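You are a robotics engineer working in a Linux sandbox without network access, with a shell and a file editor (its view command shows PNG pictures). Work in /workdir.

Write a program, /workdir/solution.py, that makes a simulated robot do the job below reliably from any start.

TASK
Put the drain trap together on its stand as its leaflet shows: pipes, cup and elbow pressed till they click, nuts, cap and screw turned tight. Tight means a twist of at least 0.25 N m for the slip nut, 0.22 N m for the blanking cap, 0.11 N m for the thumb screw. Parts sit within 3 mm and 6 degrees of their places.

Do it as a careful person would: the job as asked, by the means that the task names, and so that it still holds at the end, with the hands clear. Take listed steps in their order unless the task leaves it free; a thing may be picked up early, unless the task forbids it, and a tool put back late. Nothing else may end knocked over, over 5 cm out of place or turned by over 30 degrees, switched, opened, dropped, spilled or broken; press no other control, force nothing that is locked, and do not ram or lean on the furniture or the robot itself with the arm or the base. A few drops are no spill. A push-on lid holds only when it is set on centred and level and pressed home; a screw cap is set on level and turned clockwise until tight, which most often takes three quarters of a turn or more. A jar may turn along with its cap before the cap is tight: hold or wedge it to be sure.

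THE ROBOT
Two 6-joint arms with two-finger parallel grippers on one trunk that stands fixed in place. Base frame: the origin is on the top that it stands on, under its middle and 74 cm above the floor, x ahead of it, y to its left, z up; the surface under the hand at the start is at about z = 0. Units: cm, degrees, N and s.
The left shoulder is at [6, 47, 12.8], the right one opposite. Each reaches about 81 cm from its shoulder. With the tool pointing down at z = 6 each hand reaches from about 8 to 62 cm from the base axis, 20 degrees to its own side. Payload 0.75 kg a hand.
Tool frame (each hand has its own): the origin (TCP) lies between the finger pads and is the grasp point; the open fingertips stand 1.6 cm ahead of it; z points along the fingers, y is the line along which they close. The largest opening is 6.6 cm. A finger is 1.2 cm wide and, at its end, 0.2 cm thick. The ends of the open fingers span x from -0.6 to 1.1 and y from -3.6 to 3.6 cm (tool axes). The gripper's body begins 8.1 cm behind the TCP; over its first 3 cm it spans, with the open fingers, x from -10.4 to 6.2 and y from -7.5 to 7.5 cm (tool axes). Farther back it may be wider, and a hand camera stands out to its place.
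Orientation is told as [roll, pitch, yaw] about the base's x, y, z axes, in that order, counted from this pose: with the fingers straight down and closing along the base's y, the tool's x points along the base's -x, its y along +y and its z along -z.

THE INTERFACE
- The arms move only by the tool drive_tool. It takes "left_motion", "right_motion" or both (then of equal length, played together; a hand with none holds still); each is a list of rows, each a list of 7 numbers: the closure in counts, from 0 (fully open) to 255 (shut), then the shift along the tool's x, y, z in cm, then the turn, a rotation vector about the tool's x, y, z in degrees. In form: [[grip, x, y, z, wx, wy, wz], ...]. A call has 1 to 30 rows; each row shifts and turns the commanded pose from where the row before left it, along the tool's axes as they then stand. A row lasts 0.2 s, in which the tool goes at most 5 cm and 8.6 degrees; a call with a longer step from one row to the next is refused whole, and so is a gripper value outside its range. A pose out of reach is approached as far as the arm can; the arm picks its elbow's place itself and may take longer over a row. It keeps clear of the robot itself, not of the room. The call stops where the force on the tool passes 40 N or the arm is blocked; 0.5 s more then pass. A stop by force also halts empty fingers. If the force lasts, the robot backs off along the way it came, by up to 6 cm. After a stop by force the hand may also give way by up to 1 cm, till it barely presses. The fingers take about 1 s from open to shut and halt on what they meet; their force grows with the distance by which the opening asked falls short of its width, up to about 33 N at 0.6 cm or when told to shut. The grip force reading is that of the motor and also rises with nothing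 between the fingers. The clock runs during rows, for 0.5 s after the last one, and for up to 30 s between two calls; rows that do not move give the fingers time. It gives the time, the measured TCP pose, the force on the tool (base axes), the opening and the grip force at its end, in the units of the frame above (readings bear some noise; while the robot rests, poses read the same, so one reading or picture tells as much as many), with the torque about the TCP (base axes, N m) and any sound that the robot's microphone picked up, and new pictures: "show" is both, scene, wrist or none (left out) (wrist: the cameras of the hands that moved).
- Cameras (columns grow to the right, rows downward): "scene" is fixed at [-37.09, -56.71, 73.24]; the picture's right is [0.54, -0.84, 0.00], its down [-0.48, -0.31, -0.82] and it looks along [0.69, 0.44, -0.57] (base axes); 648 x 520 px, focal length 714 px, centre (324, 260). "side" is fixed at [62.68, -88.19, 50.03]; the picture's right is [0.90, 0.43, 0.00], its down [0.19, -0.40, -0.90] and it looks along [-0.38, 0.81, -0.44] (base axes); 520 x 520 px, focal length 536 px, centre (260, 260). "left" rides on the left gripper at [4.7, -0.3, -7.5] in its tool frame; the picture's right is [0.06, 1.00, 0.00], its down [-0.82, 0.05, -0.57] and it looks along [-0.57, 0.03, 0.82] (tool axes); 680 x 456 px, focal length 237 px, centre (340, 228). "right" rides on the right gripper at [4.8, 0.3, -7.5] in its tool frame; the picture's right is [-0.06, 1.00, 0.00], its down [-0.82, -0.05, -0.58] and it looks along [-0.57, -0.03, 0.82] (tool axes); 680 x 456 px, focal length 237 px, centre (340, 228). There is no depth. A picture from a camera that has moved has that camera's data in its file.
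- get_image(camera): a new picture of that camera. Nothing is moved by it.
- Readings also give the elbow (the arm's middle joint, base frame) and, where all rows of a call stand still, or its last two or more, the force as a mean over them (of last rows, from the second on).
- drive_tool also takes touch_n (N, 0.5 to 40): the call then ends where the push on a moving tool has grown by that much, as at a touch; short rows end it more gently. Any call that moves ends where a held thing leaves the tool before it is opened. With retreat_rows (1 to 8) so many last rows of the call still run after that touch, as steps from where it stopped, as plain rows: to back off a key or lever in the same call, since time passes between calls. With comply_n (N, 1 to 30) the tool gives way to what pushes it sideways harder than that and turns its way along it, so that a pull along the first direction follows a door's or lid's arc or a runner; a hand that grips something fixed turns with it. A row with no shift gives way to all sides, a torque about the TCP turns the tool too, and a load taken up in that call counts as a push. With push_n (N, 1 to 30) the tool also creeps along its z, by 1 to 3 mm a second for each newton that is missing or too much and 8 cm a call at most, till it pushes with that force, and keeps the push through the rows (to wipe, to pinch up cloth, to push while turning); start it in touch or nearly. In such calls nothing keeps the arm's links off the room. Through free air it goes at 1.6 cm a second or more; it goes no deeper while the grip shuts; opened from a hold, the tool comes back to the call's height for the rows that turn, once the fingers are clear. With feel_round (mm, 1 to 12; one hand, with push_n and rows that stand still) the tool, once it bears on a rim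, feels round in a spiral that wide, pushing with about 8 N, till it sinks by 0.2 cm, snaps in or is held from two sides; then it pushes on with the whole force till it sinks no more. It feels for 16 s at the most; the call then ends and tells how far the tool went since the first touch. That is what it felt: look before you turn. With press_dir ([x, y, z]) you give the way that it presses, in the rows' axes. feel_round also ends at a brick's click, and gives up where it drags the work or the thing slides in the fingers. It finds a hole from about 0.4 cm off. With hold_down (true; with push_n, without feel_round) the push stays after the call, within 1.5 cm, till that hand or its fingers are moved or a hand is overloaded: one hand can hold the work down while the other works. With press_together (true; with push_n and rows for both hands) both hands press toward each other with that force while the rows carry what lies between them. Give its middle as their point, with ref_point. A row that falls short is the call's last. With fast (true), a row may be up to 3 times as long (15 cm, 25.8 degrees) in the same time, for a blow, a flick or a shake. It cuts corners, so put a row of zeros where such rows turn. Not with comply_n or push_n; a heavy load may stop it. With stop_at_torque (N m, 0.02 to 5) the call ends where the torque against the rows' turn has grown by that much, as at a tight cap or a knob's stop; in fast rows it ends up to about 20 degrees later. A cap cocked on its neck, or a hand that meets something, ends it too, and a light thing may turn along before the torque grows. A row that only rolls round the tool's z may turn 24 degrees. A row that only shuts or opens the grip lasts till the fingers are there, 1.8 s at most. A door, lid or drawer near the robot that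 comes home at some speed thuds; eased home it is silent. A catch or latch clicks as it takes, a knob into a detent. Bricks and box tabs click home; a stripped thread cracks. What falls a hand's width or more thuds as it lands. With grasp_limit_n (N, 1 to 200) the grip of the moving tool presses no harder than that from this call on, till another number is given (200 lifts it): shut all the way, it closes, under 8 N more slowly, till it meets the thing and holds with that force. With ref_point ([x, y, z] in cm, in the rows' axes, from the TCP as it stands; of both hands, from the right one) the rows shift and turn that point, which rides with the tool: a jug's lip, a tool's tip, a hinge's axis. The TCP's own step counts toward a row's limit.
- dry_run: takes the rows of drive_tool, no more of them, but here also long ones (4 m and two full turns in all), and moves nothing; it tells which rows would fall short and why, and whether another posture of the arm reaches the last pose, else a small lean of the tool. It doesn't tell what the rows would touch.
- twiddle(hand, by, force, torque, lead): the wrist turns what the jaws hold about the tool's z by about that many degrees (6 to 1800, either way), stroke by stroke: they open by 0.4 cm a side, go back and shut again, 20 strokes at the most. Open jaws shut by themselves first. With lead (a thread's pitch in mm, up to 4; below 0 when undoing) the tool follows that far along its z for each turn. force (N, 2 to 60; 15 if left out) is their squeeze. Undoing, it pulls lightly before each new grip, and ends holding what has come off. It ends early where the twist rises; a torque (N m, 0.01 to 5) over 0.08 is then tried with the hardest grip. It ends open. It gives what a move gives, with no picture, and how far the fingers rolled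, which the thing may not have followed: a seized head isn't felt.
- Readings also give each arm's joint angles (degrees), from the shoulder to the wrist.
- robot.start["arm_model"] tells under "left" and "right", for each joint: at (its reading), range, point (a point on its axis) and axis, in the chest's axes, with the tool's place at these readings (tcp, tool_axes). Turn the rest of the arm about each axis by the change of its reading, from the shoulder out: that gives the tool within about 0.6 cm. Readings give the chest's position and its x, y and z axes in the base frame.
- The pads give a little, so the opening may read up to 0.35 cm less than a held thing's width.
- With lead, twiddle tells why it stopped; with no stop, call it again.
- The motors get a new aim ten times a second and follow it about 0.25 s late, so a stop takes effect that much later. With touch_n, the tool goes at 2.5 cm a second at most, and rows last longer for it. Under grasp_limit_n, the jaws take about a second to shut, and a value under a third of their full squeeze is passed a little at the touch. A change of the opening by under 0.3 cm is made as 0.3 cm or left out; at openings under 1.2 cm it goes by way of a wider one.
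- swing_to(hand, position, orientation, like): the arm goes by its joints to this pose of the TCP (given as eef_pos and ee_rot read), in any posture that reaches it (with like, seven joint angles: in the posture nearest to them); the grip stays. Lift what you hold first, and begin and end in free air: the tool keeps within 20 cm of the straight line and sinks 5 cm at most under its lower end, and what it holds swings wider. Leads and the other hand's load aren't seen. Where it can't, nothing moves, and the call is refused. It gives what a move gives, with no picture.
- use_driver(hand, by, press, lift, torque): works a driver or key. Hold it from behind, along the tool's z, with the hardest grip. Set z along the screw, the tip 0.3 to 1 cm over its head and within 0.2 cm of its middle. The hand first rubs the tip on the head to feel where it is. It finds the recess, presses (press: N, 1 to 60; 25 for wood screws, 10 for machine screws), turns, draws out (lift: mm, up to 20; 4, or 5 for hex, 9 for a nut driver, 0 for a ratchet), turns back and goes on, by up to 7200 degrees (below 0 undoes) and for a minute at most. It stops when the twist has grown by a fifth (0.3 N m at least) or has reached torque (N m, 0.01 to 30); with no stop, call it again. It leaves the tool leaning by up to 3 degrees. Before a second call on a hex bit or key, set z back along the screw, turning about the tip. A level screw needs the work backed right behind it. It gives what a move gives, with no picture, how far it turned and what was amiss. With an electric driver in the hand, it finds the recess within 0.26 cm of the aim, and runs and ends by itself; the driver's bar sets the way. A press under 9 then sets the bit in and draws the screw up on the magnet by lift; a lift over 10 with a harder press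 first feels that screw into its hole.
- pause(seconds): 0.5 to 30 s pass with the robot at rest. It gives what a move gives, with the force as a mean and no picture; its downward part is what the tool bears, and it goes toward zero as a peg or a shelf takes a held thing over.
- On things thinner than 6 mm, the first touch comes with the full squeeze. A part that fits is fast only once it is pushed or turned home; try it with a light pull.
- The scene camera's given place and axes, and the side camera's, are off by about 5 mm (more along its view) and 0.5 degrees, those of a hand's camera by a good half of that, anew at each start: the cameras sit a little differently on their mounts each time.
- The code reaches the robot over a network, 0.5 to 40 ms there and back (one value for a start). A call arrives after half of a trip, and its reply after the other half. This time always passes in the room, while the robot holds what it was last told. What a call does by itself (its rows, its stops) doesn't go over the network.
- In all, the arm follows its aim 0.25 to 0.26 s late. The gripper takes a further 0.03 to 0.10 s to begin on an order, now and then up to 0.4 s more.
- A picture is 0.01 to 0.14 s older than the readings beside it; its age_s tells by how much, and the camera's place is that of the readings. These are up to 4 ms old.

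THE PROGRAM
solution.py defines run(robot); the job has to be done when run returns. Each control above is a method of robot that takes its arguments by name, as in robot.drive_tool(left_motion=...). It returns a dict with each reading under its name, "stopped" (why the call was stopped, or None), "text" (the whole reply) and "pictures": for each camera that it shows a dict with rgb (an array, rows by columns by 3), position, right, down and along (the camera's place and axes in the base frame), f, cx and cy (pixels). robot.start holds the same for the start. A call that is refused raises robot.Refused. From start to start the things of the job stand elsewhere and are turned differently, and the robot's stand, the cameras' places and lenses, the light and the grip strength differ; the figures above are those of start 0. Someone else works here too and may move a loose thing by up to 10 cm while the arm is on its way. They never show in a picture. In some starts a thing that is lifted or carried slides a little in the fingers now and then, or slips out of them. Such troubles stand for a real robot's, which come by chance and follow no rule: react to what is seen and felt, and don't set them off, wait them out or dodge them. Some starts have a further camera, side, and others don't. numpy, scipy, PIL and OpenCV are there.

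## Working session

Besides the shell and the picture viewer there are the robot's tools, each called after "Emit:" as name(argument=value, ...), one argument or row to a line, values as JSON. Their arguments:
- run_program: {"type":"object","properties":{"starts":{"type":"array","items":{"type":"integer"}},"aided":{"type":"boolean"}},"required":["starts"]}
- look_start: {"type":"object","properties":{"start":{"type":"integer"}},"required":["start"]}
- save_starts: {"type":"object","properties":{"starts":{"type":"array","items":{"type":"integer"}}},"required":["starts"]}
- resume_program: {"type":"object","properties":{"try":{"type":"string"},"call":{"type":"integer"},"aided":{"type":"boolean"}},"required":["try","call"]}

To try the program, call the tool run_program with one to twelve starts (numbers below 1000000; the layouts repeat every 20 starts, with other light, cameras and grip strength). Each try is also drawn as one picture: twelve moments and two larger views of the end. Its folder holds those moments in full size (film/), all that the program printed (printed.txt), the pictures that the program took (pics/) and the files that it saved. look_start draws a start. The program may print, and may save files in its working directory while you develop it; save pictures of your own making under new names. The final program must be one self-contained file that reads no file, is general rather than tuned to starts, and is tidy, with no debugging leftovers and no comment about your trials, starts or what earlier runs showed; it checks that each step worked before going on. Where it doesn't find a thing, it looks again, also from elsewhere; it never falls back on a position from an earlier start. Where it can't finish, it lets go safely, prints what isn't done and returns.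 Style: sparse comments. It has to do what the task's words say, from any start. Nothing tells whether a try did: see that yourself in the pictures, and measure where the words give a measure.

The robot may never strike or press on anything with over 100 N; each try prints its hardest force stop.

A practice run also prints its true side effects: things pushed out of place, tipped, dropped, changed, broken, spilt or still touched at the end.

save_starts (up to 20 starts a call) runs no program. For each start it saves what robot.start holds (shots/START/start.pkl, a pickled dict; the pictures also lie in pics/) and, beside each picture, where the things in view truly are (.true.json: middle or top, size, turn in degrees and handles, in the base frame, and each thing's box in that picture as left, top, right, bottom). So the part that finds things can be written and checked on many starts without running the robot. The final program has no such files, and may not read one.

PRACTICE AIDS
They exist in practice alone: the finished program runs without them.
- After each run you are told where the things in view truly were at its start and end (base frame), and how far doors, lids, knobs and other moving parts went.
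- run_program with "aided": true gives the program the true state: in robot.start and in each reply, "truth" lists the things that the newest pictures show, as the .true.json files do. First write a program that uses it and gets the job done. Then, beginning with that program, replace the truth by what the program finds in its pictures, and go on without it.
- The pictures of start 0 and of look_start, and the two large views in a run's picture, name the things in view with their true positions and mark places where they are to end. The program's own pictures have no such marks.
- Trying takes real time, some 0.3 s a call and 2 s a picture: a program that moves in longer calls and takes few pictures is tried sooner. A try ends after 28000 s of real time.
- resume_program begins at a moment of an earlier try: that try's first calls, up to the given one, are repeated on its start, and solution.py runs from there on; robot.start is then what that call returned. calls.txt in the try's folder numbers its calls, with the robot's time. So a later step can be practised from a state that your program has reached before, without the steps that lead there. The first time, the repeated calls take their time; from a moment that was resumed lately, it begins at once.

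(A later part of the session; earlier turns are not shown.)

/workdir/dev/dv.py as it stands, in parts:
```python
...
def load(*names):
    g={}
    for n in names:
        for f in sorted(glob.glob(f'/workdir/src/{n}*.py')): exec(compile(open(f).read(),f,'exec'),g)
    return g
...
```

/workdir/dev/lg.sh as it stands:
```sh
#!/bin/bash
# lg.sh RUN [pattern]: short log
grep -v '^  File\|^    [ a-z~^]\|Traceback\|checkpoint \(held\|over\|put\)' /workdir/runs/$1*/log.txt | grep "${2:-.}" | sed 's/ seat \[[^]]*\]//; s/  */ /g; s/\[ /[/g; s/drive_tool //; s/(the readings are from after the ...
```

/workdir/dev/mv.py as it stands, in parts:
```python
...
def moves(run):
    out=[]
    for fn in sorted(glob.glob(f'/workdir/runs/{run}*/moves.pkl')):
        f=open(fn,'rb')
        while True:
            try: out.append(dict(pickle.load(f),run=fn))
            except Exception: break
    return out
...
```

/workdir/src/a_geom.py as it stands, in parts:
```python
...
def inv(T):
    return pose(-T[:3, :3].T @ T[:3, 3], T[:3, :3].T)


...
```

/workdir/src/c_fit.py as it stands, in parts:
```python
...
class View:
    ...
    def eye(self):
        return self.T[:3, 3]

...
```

```bash
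cd /workdir; dev/lg.sh 033_start5 . 170 | awk '/checkpoint step11/{p=1} p{print} /#1079 /{exit}' | grep -v 'confirm\|spot\|found\|pegged' | sed 's/ wide .*//'
```

```text
== checkpoint step11 at call 882, t 1384, cpu 73
#888 watch left waste gasket sure 0.85 score 0.80 n145 [-0.04 -0.24 0.07] [1.2 1.7 -0. ]
#890 watch left waste gasket sure 0.00 score 0.74 n130 [-0.04 -0.01 -0.02] [1. 0.6 -0. ]
#894 grab 0.04 0.59 0.80 F 13.0 0.1
#896 hold left waste gasket sure 0.00 score 0.43 n87 [0.13 0.05 0.08] [0. -0.4 0. ]
#896 options 0.37 inf 3.82
#896 TRUE held waste gasket [-3.7 20.1 6.4] tilt 1 yaw -90.00 believed [-3.77 20.03 6.44] tilt 5
#900 hold left waste gasket sure 0.44 score 0.45 n87 [-0. -0. 0.01] [0. -0.1 0. ]
#900 host score 0.34 n79 [-0.03 0.02]
#905 hold left waste gasket sure 0.46 score 0.37 n92 [0.18 0.03 0.04] [0. -0.1 0. ]
#905 host score 0.30 n72 [0. 0.]
#910 down 0.70 [0.14 -0. 0.67] [7.39 -12.68 4.86]
#911 down 0.22 [-0.01 -0.1 0.36] [2.46 -4.13 -0.57]
#912 down -0.25 [-0.05 -0.04 0.13] [7.67 -13.65 7.3 ]
#913 hold left waste gasket sure 0.44 score 0.54 n88 [0.01 0.03 -0.05] [-0. 0. -0.]
#913 set 0.46 0.14 0.61
#913 TRUE down waste gasket [-0.3 1.1 20.4] tilt 4 yaw 16.00 believed [-0.14 1.05 20.36] tilt 1
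#917 watch left waste gasket sure 0.45 score 0.59 n132 [-0.19 0.07 0.43] [2. 3.8 -0. ]
#917 sits [-0.19 0.07 0.53] 4.26 7.48
#917 TRUE put waste gasket [-0.3 1. 20.4] tilt 4 yaw 17.00 believed [-0.19 1.14 20.68] tilt 4
== checkpoint step12 at call 917, t 1439, cpu 74
#923 watch right waste flange sure 0.67 score 0.57 n206 [0.08 -0.04 -0.08] [0.4 -1.3 -0.2]
#925 watch right waste flange sure 0.65 score 0.51 n201 [0.01 0. -0.02] [-0.1 -0.6 0. ]
#926 TRUE TROUBLE the hand is held off the waste flange waste flange [18.9 -4.4 1.4] tilt 26 yaw 178.00 believed [18.86 -4.46 1.37] tilt 24
#934 watch right waste flange sure 0.59 score 0.48 n202 [-0.04 -0.04 -0.08] [-0. 2.4 0.1]
#936 watch right waste flange sure 0.57 score 0.42 n212 [-0.02 0.02 0.04] [0.5 -2.4 -0.3]
#941 grab 0.24 5.69 5.70 F 0.0 32.8
#943 hold right waste flange sure 0.57 score 0.52 n213 [0.26 0.04 -0.03] [0.6 -5.9 0.5]
#943 options 2.40 5.40 4.41
#943 TRUE held waste flange [18.7 -4.6 5.5] tilt 26 yaw 178.00 believed [18.74 -4.74 5.59] tilt 30
#947 hold right waste flange sure 0.55 score 0.49 n216 [-0.11 -0.02 0.1 ] [-0.3 1.7 -0.2]
#947 host score 0.50 n3 [-0.01 0. ]
#952 hold right waste flange sure 0.52 score 0.48 n217 [-0.01 0.01 0.03] [-0.3 0.9 -0.2]
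#952 host score 0.27 n5 [0. 0.]
#953 down 1.59 [-0.04 -0.09 1.89] [1.99 1.21 2.88]
#954 down 1.03 [-0.02 -0.01 1.02] [2.36 1.64 3.92]
#955 down 0.46 [-0.11 0.14 0.45] [3.72 3.73 6.33]
#956 down -0.10 [-0.14 0.07 0.45] [8.63 9.19 7.23]
 #957 t1513 {'push_n': 8, 'feel_round': 3}: the right tool went since the first touch: [0.16, -0.01, -0.04] | heard: snap | stopped in row 12 (right hand): it sank and be
#957 pressed 8 3 0.45 [1.24 1.33 10.61]
#958 hold right waste flange sure 0.53 score 0.40 n198 [-0.01 -0.06 -0.01] [1.3 -1.2 0.9]
#958 set 0.52 0.09 1.76
#958 TRUE down waste flange [0.1 1.2 20.2] tilt 4 yaw -74.00 believed [-0.04 1.12 20.27] tilt 2
#962 watch right waste flange sure 0.50 score 0.55 n157 [-0.1 0.02 0.06] [3.9 -0.9 -0. ]
#962 sits [-0.1 0.02 0.06] 3.97 9.48
#962 TRUE put waste flange [0.1 1.1 20. ] tilt 4 yaw -74.00 believed [-0.1 1.09 19.91] tilt 4
== checkpoint step13 at call 962, t 1517, cpu 76
#969 watch left thumb screw sure 0.73 score 0.37 n103 [0.09 0.38 -0.14] [-2.7 -3.5 8. ]
#972 watch left thumb screw sure 0.00 score 0.39 n119 [-0.02 -0.01 -0.05] [-0.1 0.1 0.7]
#975 grab 0.08 1.64 1.74 F 33.2 0.0
#977 hold left thumb screw sure 0.00 score 0.33 n86 [0.09 -0.01 -0.07] [-0.4 1.1 0.6]
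#977 options inf inf 5.40
#981 hold left thumb screw sure 0.76 score 0.52 n82 [-0.06 -0.01 0.08] [0.6 4. -1.2]
#985 watch left thumb screw sure 0.83 score 0.43 n94 [0.14 0.35 -0.03] [-1.1 0.8 -0.8]
#988 watch left thumb screw sure 0.48 score 0.30 n107 [-0.05 0.06 -0.11] [-1.4 1.2 0.8]
#991 watch left thumb screw sure 0.50 score 0.32 n139 [0.05 -0.03 0.04] [-0.6 0.5 -0.9]
#994 grab 0.09 1.64 1.74 F 32.9 0.1
#996 hold left thumb screw sure 0.49 score 0.45 n116 [0.01 0.01 0.06] [0. 5.3 0.7]
#996 options inf 7.68 inf
#999 hold left thumb screw sure 0.60 score 0.48 n117 [0.03 0.01 -0.08] [-0.1 2.1 -0.4]
#1003 watch right thumb screw sure 0.75 score 0.50 n99 [0.03 0.3 0.27] [5.1 0.7 -1.6]
#1005 watch right thumb screw sure 0.80 score 0.45 n116 [0.06 -0.13 0.11] [-1. -0.1 0.6]
#1007 grab 0.10 1.05 1.12 F 32.9 33.2
#1010 hold right thumb screw sure 0.82 score 0.50 n85 [-0.03 0. -0.08] [0.2 0.5 -0. ]
#1012 options inf 4.07 inf
#1014 hold right thumb screw sure 0.64 score 0.56 n88 [0.06 -0.01 -0.08] [0.3 1.3 -0. ]
#1017 watch left thumb screw sure 0.56 score 0.54 n53 [-0.16 -0.06 0.05] [-3.1 -1.5 -3.1]
#1019 watch left thumb screw sure 0.58 score 0.52 n62 [0.06 -0.13 0.02] [1.4 0.3 -0.1]
#1023 grab 0.10 1.68 1.74 F 33.3 32.9
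#1026 hold left thumb screw sure 0.60 score 0.41 n49 [-0.14 0.01 0.39] [-0.2 -0.5 -0. ]
#1026 slid [-0.3 0.05 0.65] [-0.9 -0.7 -0.4]
#1027 options 2.79 6.86 inf
#1027 TRUE held thumb screw [7.8 5.2 12.9] tilt 100 yaw -163.00 believed [8.16 4.63 12.92] tilt 101
#1030 hold left thumb screw sure 0.50 score 0.48 n48 [0. -0.01 0.03] [0.1 -0.1 0. ]
#1030 host score 0.48 n92 [-0.05 -0.04]
#1035 hold left thumb screw sure 0.49 score 0.44 n48 [-0.01 -0. 0.01] [0.1 -0.4 0. ]
#1035 slid [-0.16 -0.02 0.19] [0.7 -1.1 0.1]
#1035 host score 0.48 n100 [-0.05 -0.02]
#1040 hold left thumb screw sure 0.53 score 0.43 n41 [-0.04 -0. 0.04] [0.1 -0.8 0. ]
#1040 host score 0.53 n83 [-0.08 -0.04]
#1043 down 0.96 [-0.08 0.23 1.5 ] [-6.34 10.49 -6.77]
#1044 down 0.50 [0.12 0.11 0.59] [1.82 -2.74 0.52]
#1045 hold left thumb screw sure 0.54 score 0.41 n43 [0.24 -0.03 -0.17] [0.3 3. -0.1]
#1045 slid [0.36 0.03 -0.51] [-1.1 -0.3 0.2]
#1045 set 0.63 0.21 3.10
#1049 hold left thumb screw sure 0.58 score 0.54 n44 [0.01 -0. -0.05] [-0. -0. -0.]
#1049 host score 0.50 n105 [-0.08 -0.07]
#1054 hold left thumb screw sure 0.55 score 0.55 n44 [0.02 0.01 -0.03] [-0.1 0. -0. ]
#1054 host score 0.52 n103 [-0.07 -0.06]
#1059 hold left thumb screw sure 0.55 score 0.50 n50 [0.07 -0.01 0.07] [0.1 4.9 -0. ]
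#1059 host score 0.53 n94 [-0.07 -0.05]
#1064 down 1.57 [0.01 -0.05 0.98] [8.83 -14.42 6.21]
#1065 down 1.03 [-0.24 0.24 1.45] [-7.01 12.39 -7.51]
#1066 down 0.50 [-0.15 0.33 1.08] [-4.55 8.19 -4.35]
 #1067 t1697 {'push_n': 8, 'feel_round': 3}: the left tool went since the first touch: [-0.05, 0.01, -0.01] | stopped in row 12 (left hand): it sank and bears again, or i
#1067 pressed 8 3 0.86 [1.41 -3.1 11.5 ]
#1068 hold left thumb screw sure 0.50 score 0.49 n46 [-0.13 0.02 0.06] [0.5 -2.7 -0. ]
#1068 set 0.31 0.33 5.52
#1068 TRUE down thumb screw [-0.1 1.4 21.5] tilt 6 yaw -130.00 believed [-0.15 1.43 21.16] tilt 6
#1071 stroke 174.65 1.32 [0.96 -1.1 -0.03] 0.01
#1071 snug []
#1075 watch left thumb screw sure 0.48 score 0.25 n49 [0.41 0.16 -0.85] [-2. 1. -0.1]
#1075 sits [0.41 0.16 -0.25] 2.21 -7.51
#1075 TRUE put thumb screw [0. 2.1 21. ] tilt 43 yaw 69.00 believed [0.41 1.23 20.1 ] tilt 2
#1075 TRUE TROUBLE no hand reaches the thumb screw from above thumb screw [0. 2.1 21. ] tilt 43 yaw 69.00 believed [0.41 1.23 20.1 ] tilt 0
#1079 TRUE TROUBLE no hand reaches the thumb screw from above thumb screw [0. 2.1 21. ] tilt 43 yaw 69.00 believed [0.41 1.23 20.1 ] tilt 0
```

```bash
cd /workdir; python3 dev/sv.py 033_start7 904,971,974,981,857,868,872 2.4 75 no; cp v/s.png v/s1.png;  python3 dev/sv.py 033_start5 962,1040,1068,1075 2.4 75 no; python3 -c "
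import cv2,numpy as np
a,b=cv2.imread('v/s1.png'),cv2.imread('v/s.png');print(a.shape,b.shape);cv2.imwrite('v/s.png',np.vstack([a,b]))"
python3 - <<'E'
import json,glob
for s in range(20):
    for f in glob.glob(f'/workdir/shots/{s}/pics/*scene.true.json'):
        j=json.load(open(f));T=j if isinstance(j,list) else j['things']
        print(s,[t['centre'] for t in T if t['name']=='trap stand'],end='; ')
print();print([ (t['name'],t['size']) for t in T]);print(T[0].keys(), j.keys() if isinstance(j,dict) else '')
E
```

```text
(720, 1440, 3) (360, 1440, 3)
0 [[27.3, -5.5, 5.9]]; 1 [[32.3, -5.5, 5.9]]; 2 [[32.3, -5.5, 5.9]]; 3 [[32.3, -5.5, 5.9]]; 4 [[32.3, -5.5, 5.9]]; 5 [[32.3, -0.5, 5.9]]; 6 []; 7 [[32.3, -5.5, 5.9]]; 8 [[32.3, -5.5, 5.9]]; 9 [[32.3, -5.5, 5.9]]; 10 []; 11 [[27.3, -5.5, 5.9]]; 12 [[32.3, -5.5, 5.9]]; 13 [[32.3, -5.5, 5.9]]; 14 [[32.3, -5.5, 5.9]]; 15 [[32.3, -5.5, 5.9]]; 16 []; 17 [[32.3, -5.5, 5.9]]; 18 []; 19 []; Traceback (most recent call last):
  File "<stdin>", line 6, in <module>
KeyError: 'size'
```

View /workdir/v/s.png

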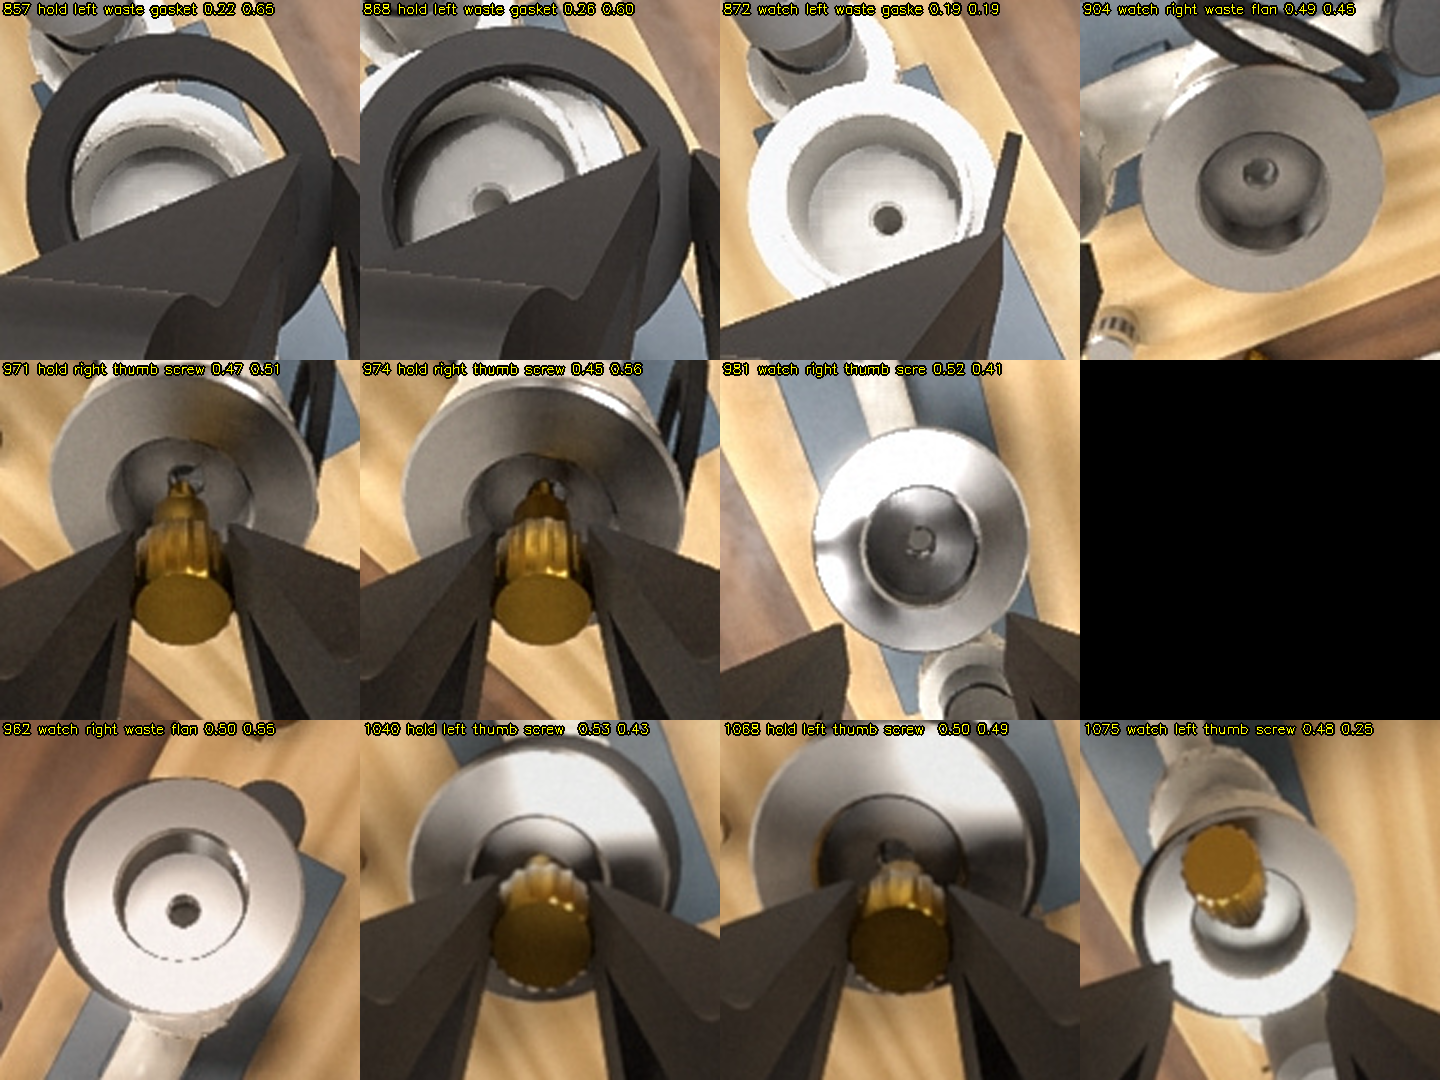

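```bash
cd /workdir; python3 - <<'E'
import json,glob
seen={}
for s in range(20):
    st=set()
    for f in glob.glob(f'/workdir/shots/{s}/pics/*.true.json'):
        j=json.load(open(f));T=j if isinstance(j,list) else j['things']
        for t in T:
            if t['name']=='trap stand': st.add(tuple(t['centre']))
            if t['name']=='waste gasket': st.add(('g',)+tuple(t['centre']))
            if t['name'] in('thumb screw','strainer dome','waste flange','waste cup','trap stand') and t['name'] not in seen: seen[t['name']]=t
    print(s,st,end='; ')
print()
for t in seen.values(): print(t)
E
```

```text
0 {(27.3, -5.5, 5.9), ('g', 23.8, 14.5, 2.0)}; 1 {(32.3, -5.5, 5.9), ('g', 28.8, 14.5, 2.0)}; 2 {(32.3, -5.5, 5.9), ('g', 28.8, 14.5, 2.0)}; 3 {(32.3, -5.5, 5.9), ('g', 28.8, 14.5, 2.0)}; 4 {(32.3, -5.5, 5.9), ('g', 28.8, 14.5, 2.0)}; 5 {(32.3, -0.5, 5.9), ('g', 28.8, 19.5, 2.0)}; 6 {('g', 28.8, 24.5, 2.0)}; 7 {(32.3, -5.5, 5.9), ('g', 28.8, 14.5, 2.0)}; 8 {(32.3, -5.5, 5.9), ('g', 28.8, 14.5, 2.0)}; 9 {(32.3, -5.5, 5.9), ('g', 28.8, 14.5, 2.0)}; 10 {('g', 28.8, 24.5, 2.0)}; 11 {(27.3, -5.5, 5.9), ('g', 23.8, 14.5, 2.0)}; 12 {(32.3, -5.5, 5.9), ('g', 28.8, 14.5, 2.0)}; 13 {(32.3, -5.5, 5.9), ('g', 28.8, 14.5, 2.0)}; 14 {(32.3, -5.5, 5.9), ('g', 28.8, 14.5, 2.0)}; 15 {(32.3, -5.5, 5.9), ('g', 28.8, 14.5, 2.0)}; 16 {('g', 28.8, 14.5, 2.0)}; 17 {(32.3, -5.5, 5.9), ('g', 28.8, 14.5, 2.0)}; 18 {('g', 28.8, 24.5, 2.0)}; 19 {('g', 28.8, 24.5, 2.0)}; 
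{'name': 'waste flange', 'centre': [32.3, 14.5, 1.7], 'size': [5.6, 5.6, 1.6], 'yaw': -90.0, 'tilt': 0, 'foot_top_z': [0.9, 2.5], 'box': [324, 241, 352, 256]}
{'name': 'strainer dome', 'centre': [48.9, -24.4, 1.4], 'size': [2.9, 2.9, 3.8], 'yaw': -94.0, 'tilt': 89, 'foot_top_z': [0.0, 2.9], 'box': [348, 359, 380, 386]}
{'name': 'waste cup', 'centre': [51.1, 24.2, 3.2], 'size': [5.2, 5.2, 4.2], 'yaw': -47.0, 'tilt': 123, 'foot_top_z': [-0.9, 7.3], 'box': [422, 229, 451, 257]}
{'name': 'thumb screw', 'centre': [41.5, 5.9, 1.8], 'size': [1.8, 1.8, 4.1], 'yaw': 85.0, 'tilt': 90, 'foot_top_z': [0.9, 2.7], 'box': [360, 269, 376, 282]}
{'name': 'trap stand', 'centre': [27.3, -5.5, 5.9], 'size': [24.0, 10.0, 10.0], 'yaw': -90.0, 'tilt': 0, 'foot_top_z': [0.9, 10.9], 'box': [226, 229, 325, 325]}
```

```bash
cd /workdir; for s in 4 5 6; do echo "=== $s"; dev/lg.sh 033_start$s . 150 | awk '/checkpoint step9/{p=1} p{print} /checkpoint step11/{exit}' | grep  'options\|TRUE\|heard\|pressed\|set \|sits\|down \|grab' | grep -v found| sed 's/ wide .*//; s/the \(left\|right\) tool went since the first touch//; s/| stopped in row.*//'; done; dev/lg.sh 033_start6 . 170 | awk '/checkpoint step11/{p=1} p{print} /#1075 /{exit}' | grep -v confirm | head -30
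```

```text
=== 4
#636 grab 0.08 5.30 5.34 F 32.6 0.1
#638 options 1.17 5.30 3.65
#638 TRUE held waste cup [3.8 26.8 7.5] tilt 0 yaw 11.00 believed [3.61 26.86 7.59] tilt 0
#649 down 1.14 [-0.13 0.01 1.07] [3.39 -7.13 4.76]
#650 down 0.52 [-0.09 0. 1.14] [-4.72 8.33 -3.72]
#651 pressed 16 3 0.01 [0.07 0.45 12.14]
 #652 t992 {'push_n': 30}: heard: snap
#652 pressed 30 0 -0.68 [-2.18 7.34 29.6 ]
#653 set 0.03 0.22 2.81
#653 TRUE down waste cup [0.1 0.8 18. ] tilt 1 yaw 83.00 believed [-0.04 0.88 18. ] tilt 3
#657 sits [-0.04 0.02 0.09] 0.63 -9.87
#657 TRUE put waste cup [0.1 0.9 18. ] tilt 0 yaw 83.00 believed [-0.04 1.09 18.16] tilt 1
#668 grab 0.09 2.68 3.00 F 0.1 33.6
#670 options inf 4.34 inf
#671 TRUE TROUBLE the outlet elbow has slipped out of the fingers outlet elbow unknown [22.2 -26.9 1.8] 
#741 grab 0.16 3.33 3.52 F 0.0 32.9
#743 options inf 4.94 inf
#754 grab 0.08 2.81 3.00 F 33.4 33.2
#758 options inf 2.48 3.56
#768 grab 0.12 3.34 3.52 F 33.0 32.8
#772 options 0.10 4.36 3.56
#772 TRUE held outlet elbow [13.8 12.9 6.7] tilt 53 yaw 139.00 believed [14.29 12.62 6.41] tilt 53
#780 down 1.20 [0.14 -0.04 1.34] [6.18 7.46 3.1 ]
#781 down 0.55 [0.07 0.05 0.69] [2.6 2.62 4.36]
#782 down -0.10 [0.11 0.04 0.12] [2.01 2.7 5.35]
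 #783 t1226 {'push_n': 16, 'feel_round': 3}: : [0.03, 0.09, -0.16] | heard: snap 
#783 pressed 16 3 -0.05 [-0.19 1.54 12.76]
#784 set 0.10 0.11 0.59
#784 TRUE down outlet elbow [0.1 -8.3 16.2] tilt 0 yaw -90.00 believed [0.03 -7.33 16.25] tilt 1
#788 sits [0.06 0.1 -0.01] 0.64 9.09
#788 TRUE put outlet elbow [0.1 -8.4 16.2] tilt 0 yaw -90.00 believed [0.06 -7.36 16.24] tilt 1
=== 5
#785 grab 0.07 5.11 5.34 F 32.7 0.1
#787 options inf 2.85 inf
#799 grab 0.05 5.11 5.34 F 33.1 32.7
#803 options 0.70 4.78 4.07
#803 TRUE held waste cup [10.4 -0.3 10.7] tilt 21 yaw 81.00 believed [10.52 -0.26 10.92] tilt 19
#815 down 1.24 [0.08 -0.06 1.27] [8.8 14.49 5.77]
#816 down 0.57 [0.11 -0.12 1.19] [7.81 10.67 6.11]
#817 pressed 16 3 0.06 [0.59 -0.66 12.58]
 #818 t1279 {'push_n': 30}: heard: snap
#818 pressed 30 0 -4.17 [-0.01 1.63 22.06]
#819 set -6.00 0.96 17.96
#819 TRUE down waste cup [0. 1.1 18.1] tilt 0 yaw 165.00 believed [0.12 1.38 11.97] tilt 18
#823 sits [0. -0.05 0.11] 1.00 9.54
#823 TRUE put waste cup [0. 1.1 18.1] tilt 0 yaw 164.00 believed [0. 1.02 18.18] tilt 1
 #824 t1285 swing_to : heard: pop
#832 grab 0.05 3.28 3.52 F 0.0 33.0
#834 options inf 4.20 inf
#845 grab 0.12 3.35 3.52 F 32.8 32.9
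#849 options 1.99 4.13 3.58
#849 TRUE held outlet elbow [7.7 -4.3 13.9] tilt 49 yaw -173.00 believed [8.28 -4.23 14.21] tilt 49
#859 down 1.17 [-0.13 0.04 1. ] [5.26 -9.31 3.92]
#860 down 0.54 [-0.01 0.06 0.61] [8.07 -12.72 3.36]
#861 down -0.10 [0.06 0.07 0.03] [7.79 -12.66 4.25]
#862 pressed 16 3 0.01 [1.61 -2.29 9.86]
 #863 t1359 {'push_n': 30}: heard: snap
#863 pressed 30 0 -0.17 [-0.65 5.4 21.26]
#864 set 0.24 0.86 13.38
#864 TRUE down outlet elbow [0. -8.3 16.2] tilt 2 yaw -89.00 believed [-0. -7.84 16.39] tilt 13
 #866 t1361 : heard: snap
 #867 t1363 : heard: pop
#868 sits [0. 0. 0.] 0.00 0.00
#868 TRUE put outlet elbow [0.1 -8.1 16.2] tilt 0 yaw -86.00 believed [0. -7.46 16.25] tilt 0
 #869 t1364 swing_to : heard: pop, snap
#878 pressed 30 0 20.15 [4.84 5.58 21.59]
=== 6
#931 grab 0.11 3.40 3.60 F 32.5 0.1
#933 options inf 3.51 inf
#947 grab 0.15 5.34 5.34 F 33.1 32.8
#952 options 1.35 5.58 inf
#952 TRUE held waste cup [8.5 -2.1 15.1] tilt 99 yaw -180.00 believed [8.42 -2.16 15.05] tilt 94
#965 down 1.15 [0.12 0.04 1.46] [5.83 8.8 3.95]
#966 down 0.52 [-0.14 0.04 0.42] [10.8 16.77 7.61]
#967 down -0.10 [-0.15 0.02 0.41] [8.52 16.34 10.03]
#968 pressed 16 3 0.13 [2.68 4.99 11.56]
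 #969 t1683 {'push_n': 30}: heard: snap
#969 pressed 30 0 -0.86 [4.37 1.99 22.7 ]
#970 set -0.62 0.46 5.69
#970 TRUE down waste cup [0.1 1.2 18. ] tilt 0 yaw 20.00 believed [0.08 1.31 17.35] tilt 6
 #973 t1687 : heard: pop
#974 sits [-0.33 -0.19 0.3 ] 2.83 -3.31
#974 TRUE put waste cup [-0.2 1. 18.2] tilt 3 yaw 18.00 believed [-0.33 0.88 18.37] tilt 3
 #985 t1706 {'push_n': 30}: heard: snap
#985 pressed 30 0 21.61 [5.48 -8.95 23.09]
#1002 grab 0.04 3.29 3.52 F 0.0 33.0
#1004 options inf 3.17 inf
#1015 grab 0.13 3.36 3.52 F 32.9 33.0
#1020 options 1.03 5.05 3.60
#1020 TRUE held outlet elbow [9.8 9. 11.3] tilt 42 yaw -173.00 believed [10.58 9.01 11.46] tilt 42
#1033 down 1.16 [0.14 0.01 1.22] [5.78 -9.1 1.86]
#1034 down 0.53 [0.12 -0.02 1.03] [7.47 -11.24 6.94]
#1035 down -0.10 [0.08 -0.03 0.16] [1.03 0.44 2.7 ]
#1036 pressed 16 3 0.12 [-0.79 2.91 11.33]
 #1037 t1797 {'push_n': 30}: heard: snap
#1037 pressed 30 0 -0.09 [0.67 0.91 23.85]
#1038 set 0.04 0.10 1.38
#1038 TRUE down outlet elbow [0.1 -8.2 16.2] tilt 1 yaw -89.00 believed [0.01 -7.41 16.19] tilt 1
#1042 sits [0.02 0.07 -0.16] 0.21 9.75
#1042 TRUE put outlet elbow [0.1 -8.1 16.2] tilt 0 yaw -89.00 believed [0.02 -7.39 16.09] tilt 0
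== checkpoint step11 at call 1042, t 1800, cpu 152
#1043 TRUE TROUBLE no free way for the left arm waste gasket [-3.5 20.1 2. ] tilt 0 yaw -90.00 believed [-3.43 19.97 2.15] tilt 1
 #1044 t1802 : heard: pop
#1052 watch left waste gasket sure 0.78 score 0.66 n134 [-0.07 0.14 -0.05] [1.1 1.5 -0. ]
#1054 watch left waste gasket sure 0.86 score 0.64 n130 [-0.01 0. -0.01] [0.4 1.3 -0. ]
#1058 grab 0.04 0.71 0.80 F 21.5 0.0
#1060 hold left waste gasket sure 0.00 score 0.45 n89 [0.19 -0.02 0.07] [-0.1 -0.7 -0. ] wide 0.46
#1060 options 0.33 inf 3.67
#1060 TRUE held waste gasket [-3.6 20.4 6.6] tilt 0 yaw -93.00 believed [-3.65 20.41 6.69] tilt 4
#1063 hold left waste gasket sure 0.48 score 0.45 n89 [0. -0.01 -0.01] [-0. -0.2 -0. ] wide 0.49
#1063 host score 0.42 n106 [-0.01 0.01]
#1067 hold left waste gasket sure 0.47 score 0.50 n89 [0.01 0. 0. ] [-0. -0.1 -0. ] wide 0.50
#1067 host score 0.41 n76 [-0.01 0.03]
#1069 down 0.41 [0. 0.02 0.35] [7.22 -11.15 4.2 ]
#1070 down -0.12 [0.06 -0.05 0.08] [6.45 -9.91 5.48]
#1071 hold left waste gasket sure 0.47 score 0.64 n86 [0. -0.01 -0.02] [0. -0.5 0. ] wide 0.65
#1071 set 0.20 0.06 0.69
#1071 TRUE down waste gasket [0.2 1.1 20.2] tilt 3 yaw 57.00 believed [0.05 1.07 20.22] tilt 1
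#1075 watch left waste gasket sure 0.48 score 0.59 n126 [0.08 -0.03 0.02] [-0.8 -1.5 0. ]
```

```bash
cd /workdir; dev/lg.sh 033_start7 . 170 | awk '/checkpoint step0/{p=1} p{print} /#151 /{exit}' | grep -v 'confirm' | tail -16; python3 dev/sv.py 033_start7 $(dev/lg.sh 033_start7 'hold right long' | head -5 | sed 's/#\([0-9]*\).*/\1/' | paste -sd,) 1.6 110
```

```text
#127 hold right long pipe sure 0.57 score 0.47 n181 [-0. -0.01 0. ] [0.1 -0. -0. ] wide 0.55
#127 slid [0.16 0.07 -0.08] [-1. 1.4 0.4]
#132 down 1.94 [0.02 -0.01 2.03] [2.99 4.61 2.91]
#133 down 1.26 [0.02 -0.06 1.91] [3.77 4.18 14.59]
 #134 t258 {'push_n': 16, 'feel_round': 3}: the right tool went since the first touch: [-0.54, 0.15, -0.09]
#134 pressed 16 3 1.81 [1.01 -2.44 11.78]
 #135 t270 {'push_n': 30, 'feel_round': 3}: the right tool went since the first touch: [0.94, -1.16, -0.89] | stopped in row 12 (right hand): it sank and bears again, or 
#135 pressed 30 3 0.91 [0.41 -3.79 15.7 ]
 #136 t273 {'push_n': 30}: 
#136 pressed 30 0 -0.27 [-1.79 -2.96 20.91]
#137 hold right long pipe sure 0.61 score 0.37 n164 [-0.21 -0.07 -0.16] [-2. -3.8 0.2] wide 0.56
#137 slid [-0.21 0.07 -1.14] [-3.7 -11.1 -1.1]
#137 set 0.89 0.34 11.50
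#142 hold right long pipe sure 0.59 score 0.57 n158 [0.05 0.02 -0.03] [1. 0.2 0.1] wide 0.58
#146 hold right long pipe sure 0.61 score 0.52 n156 [0.03 0.02 -0.01] [-0.2 0.3 -0. ] wide 0.53
#151 hold right long pipe sure 0.61 score 0.48 n155 [-0.01 0. 0. ] [0. -0. 0.] wide 0.49
```

View /workdir/v/s.png

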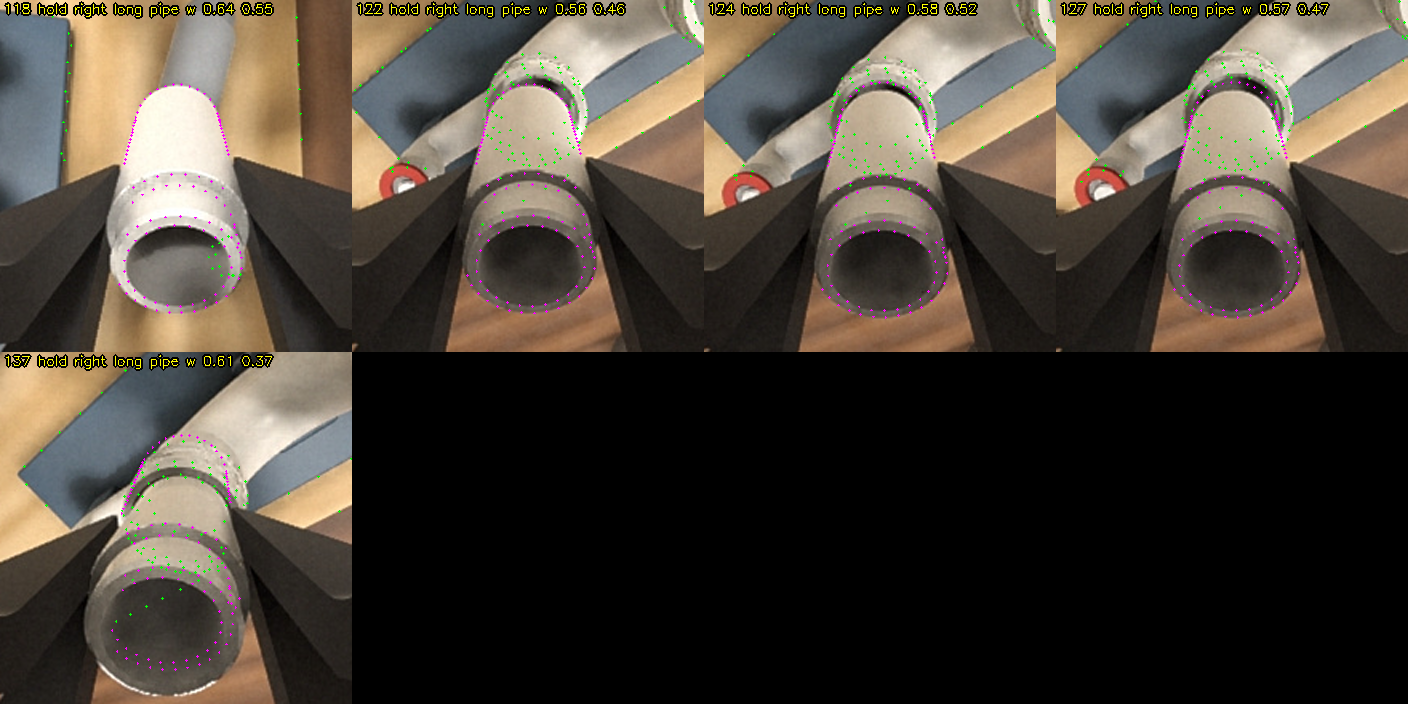

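```bash
cd /workdir; dev/lg.sh 033_start7 . 170 | awk '/checkpoint step0/{p=1} p{print} /#127 /{exit}' | grep -v 'confirm' | tail -16
```

```text
== checkpoint step0 at call 96, t 173, cpu 30
#101 watch left long pipe sure 0.00 score 0.73 n152 [-0.11 -0.02 0.04] [0.2 -0.7 0.2]
#103 watch left long pipe sure 0.00 score 0.63 n156 [0.03 -0.01 -0.01] [0.1 -0.2 0. ]
#105 grab 0.09 3.08 3.20 F 33.3 0.1
#107 hold left long pipe sure 0.00 score 0.58 n106 [0.02 -0.01 -0. ] [0. 0.5 0.1] wide 0.58
#107 options inf 2.23 inf
#109 hold left long pipe sure 0.63 score 0.57 n108 [-0.01 0.01 -0.01] [-0.1 0.5 -0.2] wide 0.57
#111 watch right long pipe sure 0.65 score 0.63 n183 [-0.12 -0.02 0.1 ] [0.1 -0. -0. ]
#113 watch right long pipe sure 0.64 score 0.55 n212 [-0. 0.03 -0.03] [0.1 -0. -0. ]
#115 grab 0.02 2.99 3.20 F 32.7 32.7
#118 hold right long pipe sure 0.64 score 0.55 n185 [-0.22 -0.01 0.04] [-0.1 1.7 0. ] wide 0.55
#119 options 0.24 4.31 3.66
#119 TRUE held long pipe [9.4 1.4 9.6] tilt 44 yaw 64.00 believed [9.48 1.55 9.4 ] tilt 46
#122 hold right long pipe sure 0.56 score 0.46 n185 [0.03 0.01 -0.04] [0.1 -0.1 -0. ] wide 0.49
#124 hold right long pipe sure 0.58 score 0.52 n183 [0.15 0.03 -0.07] [-0.5 1.3 0.1] wide 0.54
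#127 hold right long pipe sure 0.57 score 0.47 n181 [-0. -0.01 0. ] [0.1 -0. -0. ] wide 0.55
```

```bash
cd /workdir; grep -h "grab" runs/0[12]*/log.txt | awk '$5>3.9 && $5<4.3 || $5>5.6 && $5<5.9' | head; grep -l "gasket" runs/0[012]*/log.txt | head -20 | tr '\n' ' '; grep -h -i "seal" runs/01[0-9]*/log.txt | grep -i "grab\|gap\|held" | head -12 | cut -c1-160
cat > dev/stiff.py <<'E'
import sys,pickle,glob;sys.path.insert(0,'/workdir/dev')
from dv import *
G=load('a','b','c','d','e')
X=[];Y=[]
for f in glob.glob('/workdir/runs/033_*/moves.pkl'):
    h=open(f,'rb')
    while True:
        try: e=pickle.load(h)
        except Exception: break
        if e['stopped'] or e['adrift'] or e['rest']<1: continue
        sh=np.array([6,47 if e['arm']=='left' else -47,12.8]);J=G['jacobian'](sh,e['q1'])
        tau=J[:3].T@e['force']/100+J[3:].T@np.array(e['torque'])
        X.append(e['aim1']-e['q1']);Y.append(tau)
X=np.array(X);Y=np.array(Y);print(len(X))
for j in range(6):
    A=np.c_[X[:,j],np.ones(len(X))];k=np.linalg.lstsq(A,Y[:,j],rcond=None)[0];r=Y[:,j]-A@k
    print(j,k.round(2),'resid',r.std().round(3),'of',Y[:,j].std().round(3),'lag95 deg',np.percentile(np.degrees(X[:,j]),[3,97]).round(2))
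E
python3 dev/stiff.py
```

```text
#187 grab 0.11 4.22 4.08 F 3.5 0.0
#140 grab 0.04 3.40 4.08 F 0.0 6.0
#182 grab 0.24 5.58 5.72 F 3.7 0.0
#296 grab 0.05 3.66 4.04 F 1.3 0.1
#307 grab 0.11 3.74 4.04 F 0.1 0.1
#321 grab 0.10 3.72 4.04 F 0.0 0.1
#349 grab 0.07 3.76 4.04 F 0.1 1.0
#626 grab 0.10 5.78 5.66 F 2.2 0.0
runs/017_start7/log.txt runs/025_start7/log.txt runs/026_start7/log.txt runs/027_start7/log.txt runs/028_start7/log.txt runs/029_start7/log.txt #325 TRUE held pipe seal [-3.4 28.1  2.1] tilt 0 yaw -89.00 believed [11.72  7.46  7.45] seat [ 0.    1.07 11.25]
#351 TRUE held pipe seal [ -3.5 -28.1   6.1] tilt 0 yaw -90.00 believed [ -3.44 -27.96   5.79] seat [ 0.   -7.46 11.25]
2868
0 [-4.42  0.01] resid 0.556 of 0.557 lag95 deg [-0.38  0.44]
1 [-14.36  -0.32] resid 1.52 of 1.545 lag95 deg [-3.2   0.36]
2 [-103.2    -0.76] resid 2.069 of 2.399 lag95 deg [-1.46  1.1 ]
3 [-3.11 -0.  ] resid 0.202 of 0.204 lag95 deg [-0.67  0.52]
4 [ 9.5  -0.25] resid 1.744 of 1.745 lag95 deg [-0.88  0.6 ]
5 [-0.61  0.  ] resid 0.029 of 0.03 lag95 deg [-0.53  0.6 ]
```

```bash
cd /workdir; cat >> dev/stiff.py <<'E'
E_=[]
for f in glob.glob('/workdir/runs/033_*/moves.pkl'):
    h=open(f,'rb')
    while True:
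        try: e=pickle.load(h)
        except Exception: break
        if not(e['stopped'] or e['adrift'] or e['rest']<1 or e['o']): E_.append(e)
J=np.array([G['jacobian'](np.array([6,47 if e['arm']=='left' else -47,12.8]),e['q1']) for e in E_]);F=np.array([np.r_[e['force'],np.array(e['torque'])*100] for e in E_]);L=np.array([e['aim1']-e['q1'] for e in E_])
W=np.array([np.linalg.inv(j).T for j in J])   # wrench per joint torque
for name,rows in(('force',slice(0,3)),('torque',slice(3,6))):
    A=np.concatenate([(W[:,rows]*L[:,None]).reshape(-1,6),W[:,rows].reshape(-1,6),np.tile(np.eye(3),(len(W),1))],1);y=F[:,rows].ravel()
    k=np.linalg.lstsq(A,y,rcond=None)[0];w=np.ones(len(y))
    for _ in range(10):
        r=y-A@k;w=1/np.sqrt(1+(r/np.median(np.abs(r))/2)**2);k=np.linalg.lstsq(A*w[:,None],y*w,rcond=None)[0]
    print(name,(k[:6]/100).round(1),(k[6:12]/100).round(2),k[12:].round(2),'resid',np.median(np.abs(y-A@k)).round(2),'of',np.median(np.abs(y)).round(2))
for e,l in list(zip(E_,L))[200:215]: print(np.degrees(l).round(2),e['force'],e['torque'],np.degrees(e['q1']).round(0))
E
python3 dev/stiff.py | tail -17;  grep -h -A6 "#182 grab\|#626 grab" runs/02*/log.txt | grep -B1 -A6 "5.58 5.72\|5.78 5.66" | cut -c1-170
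```

```text
force [-14.4 -62.5 -39.5 -11.   76.6   9.7] [-0.4   1.71  1.7   0.3   0.05  0.26] [0.31 0.58 6.54] resid 2.34 of 3.4
torque [  2.3   0.3   2.9  -2.1 -11.2  -0.1] [-0.01 -0.16  0.01 -0.    0.08 -0.  ] [-0.78 -0.26 -0.1 ] resid 5.83 of 8.0
[-0.1  -1.77 -0.15 -0.15 -0.12 -0.32] [5.  9.3 2.2] [-0.16, 0.12, 0.01] [ 60.  45.  42.   8.  89. -61.]
[-0.09 -0.5   0.19  0.27 -0.27 -0.12] [1.5 2.  2.2] [-0.18, 0.1, 0.04] [  39.   38.   70.   11.   74. -100.]
[ 0.2   0.61  0.73  0.08 -1.38 -0.28] [ 0.06 -1.85 20.6 ] [-0.57, 0.42, 0.0] [  39.   38.   73.   11.   71. -100.]
[-0.12 -2.57 -0.83 -0.12  0.41  0.07] [ 0.8  0.2 -4.5] [0.16, -0.08, -0.05] [  38.   36.   68.   11.   78. -100.]
[ 0.04 -2.44 -0.19  0.09 -0.11  0.01] [ 6.7  5.4 -1.3] [-0.06, 0.15, 0.04] [ 40.  30.  75.   6.  71. 128.]
[ 0.18 -0.21 -0.91 -0.06  0.01  0.15] [-6.2 -5.9 -0.2] [-0.01, 0.08, -0.03] [ 41.  34.  74.   6.  70. 129.]
[-0.03 -0.3  -0.06  0.3  -0.18 -0.31] [0.9 1.4 2.9] [-0.18, 0.1, 0.0] [ 41.  35.  77.   7.  64. 128.]
[-0.01 -0.39 -0.03 -0.02 -0.17 -0.18] [-0.5 -1.3  2. ] [0.0, 0.1, -0.06] [ 41.  35.  77.   7.  64. 128.]
[ 0.05 -2.68 -0.74 -0.15  0.27  0.2 ] [ 0.3  0.5 -4.4] [0.16, -0.12, -0.02] [ 40.  32.  74.   7.  71. 129.]
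[-0.   -0.28 -0.48 -0.23  0.22 -0.19] [0.6 1.8 3.4] [-0.13, 0.17, 0.01] [ 60.  45.  38.   6.  93. 121.]
[ 0.12 -0.61 -0.6   0.08  0.18 -0.06] [ -7.9 -13.   -4.1] [0.16, -0.02, 0.02] [ 60.  47.  36.   5.  93. 121.]
[ 0.16 -2.6   0.38  0.02 -0.47 -0.29] [6.5 9.7 2.6] [-0.18, 0.03, -0.01] [ 60.  47.  36.   6.  93. 121.]
[ 0.19 -2.65 -0.1  -0.08 -0.09  0.13] [5.9 8.8 0.5] [0.02, 0.09, 0.01] [ 60.  47.  37.   5.  93. 121.]
[ 0.1  -2.5  -0.96  0.32  0.57  0.02] [ 7.9 12.5  1.6] [-0.06, -0.06, -0.01] [ 60.  47.  37.   5.  93. 121.]
[-0.18 -1.81 -1.1   0.31  0.34  0.15] [-2.  -3.8 -3.4] [0.14, -0.11, -0.06] [ 58.  44.  43.  11.  89. 119.]
#626 grab 0.10 5.78 5.66 F 2.2 0.0
   #627 t993 drive_tool : stopped in row 4 (left hand): the held thing left the tool
#628 hold left waste gasket sure 0.71 score 0.25 n113 [ 0.09 -0.08  0.11] [ 0. -0.  0.]
#632 hold left waste gasket sure 0.61 score 0.08 n68 [-0.02  0.08  0.09] [-0. -0. -0.]
#634 watch right waste gasket sure 0.44 score 0.13 n110 [-0.04  0.17  0.17] [-3.4  1.9 -4.3]
Traceback (most recent call last):
  File "solution.py", line 1511, in run
```

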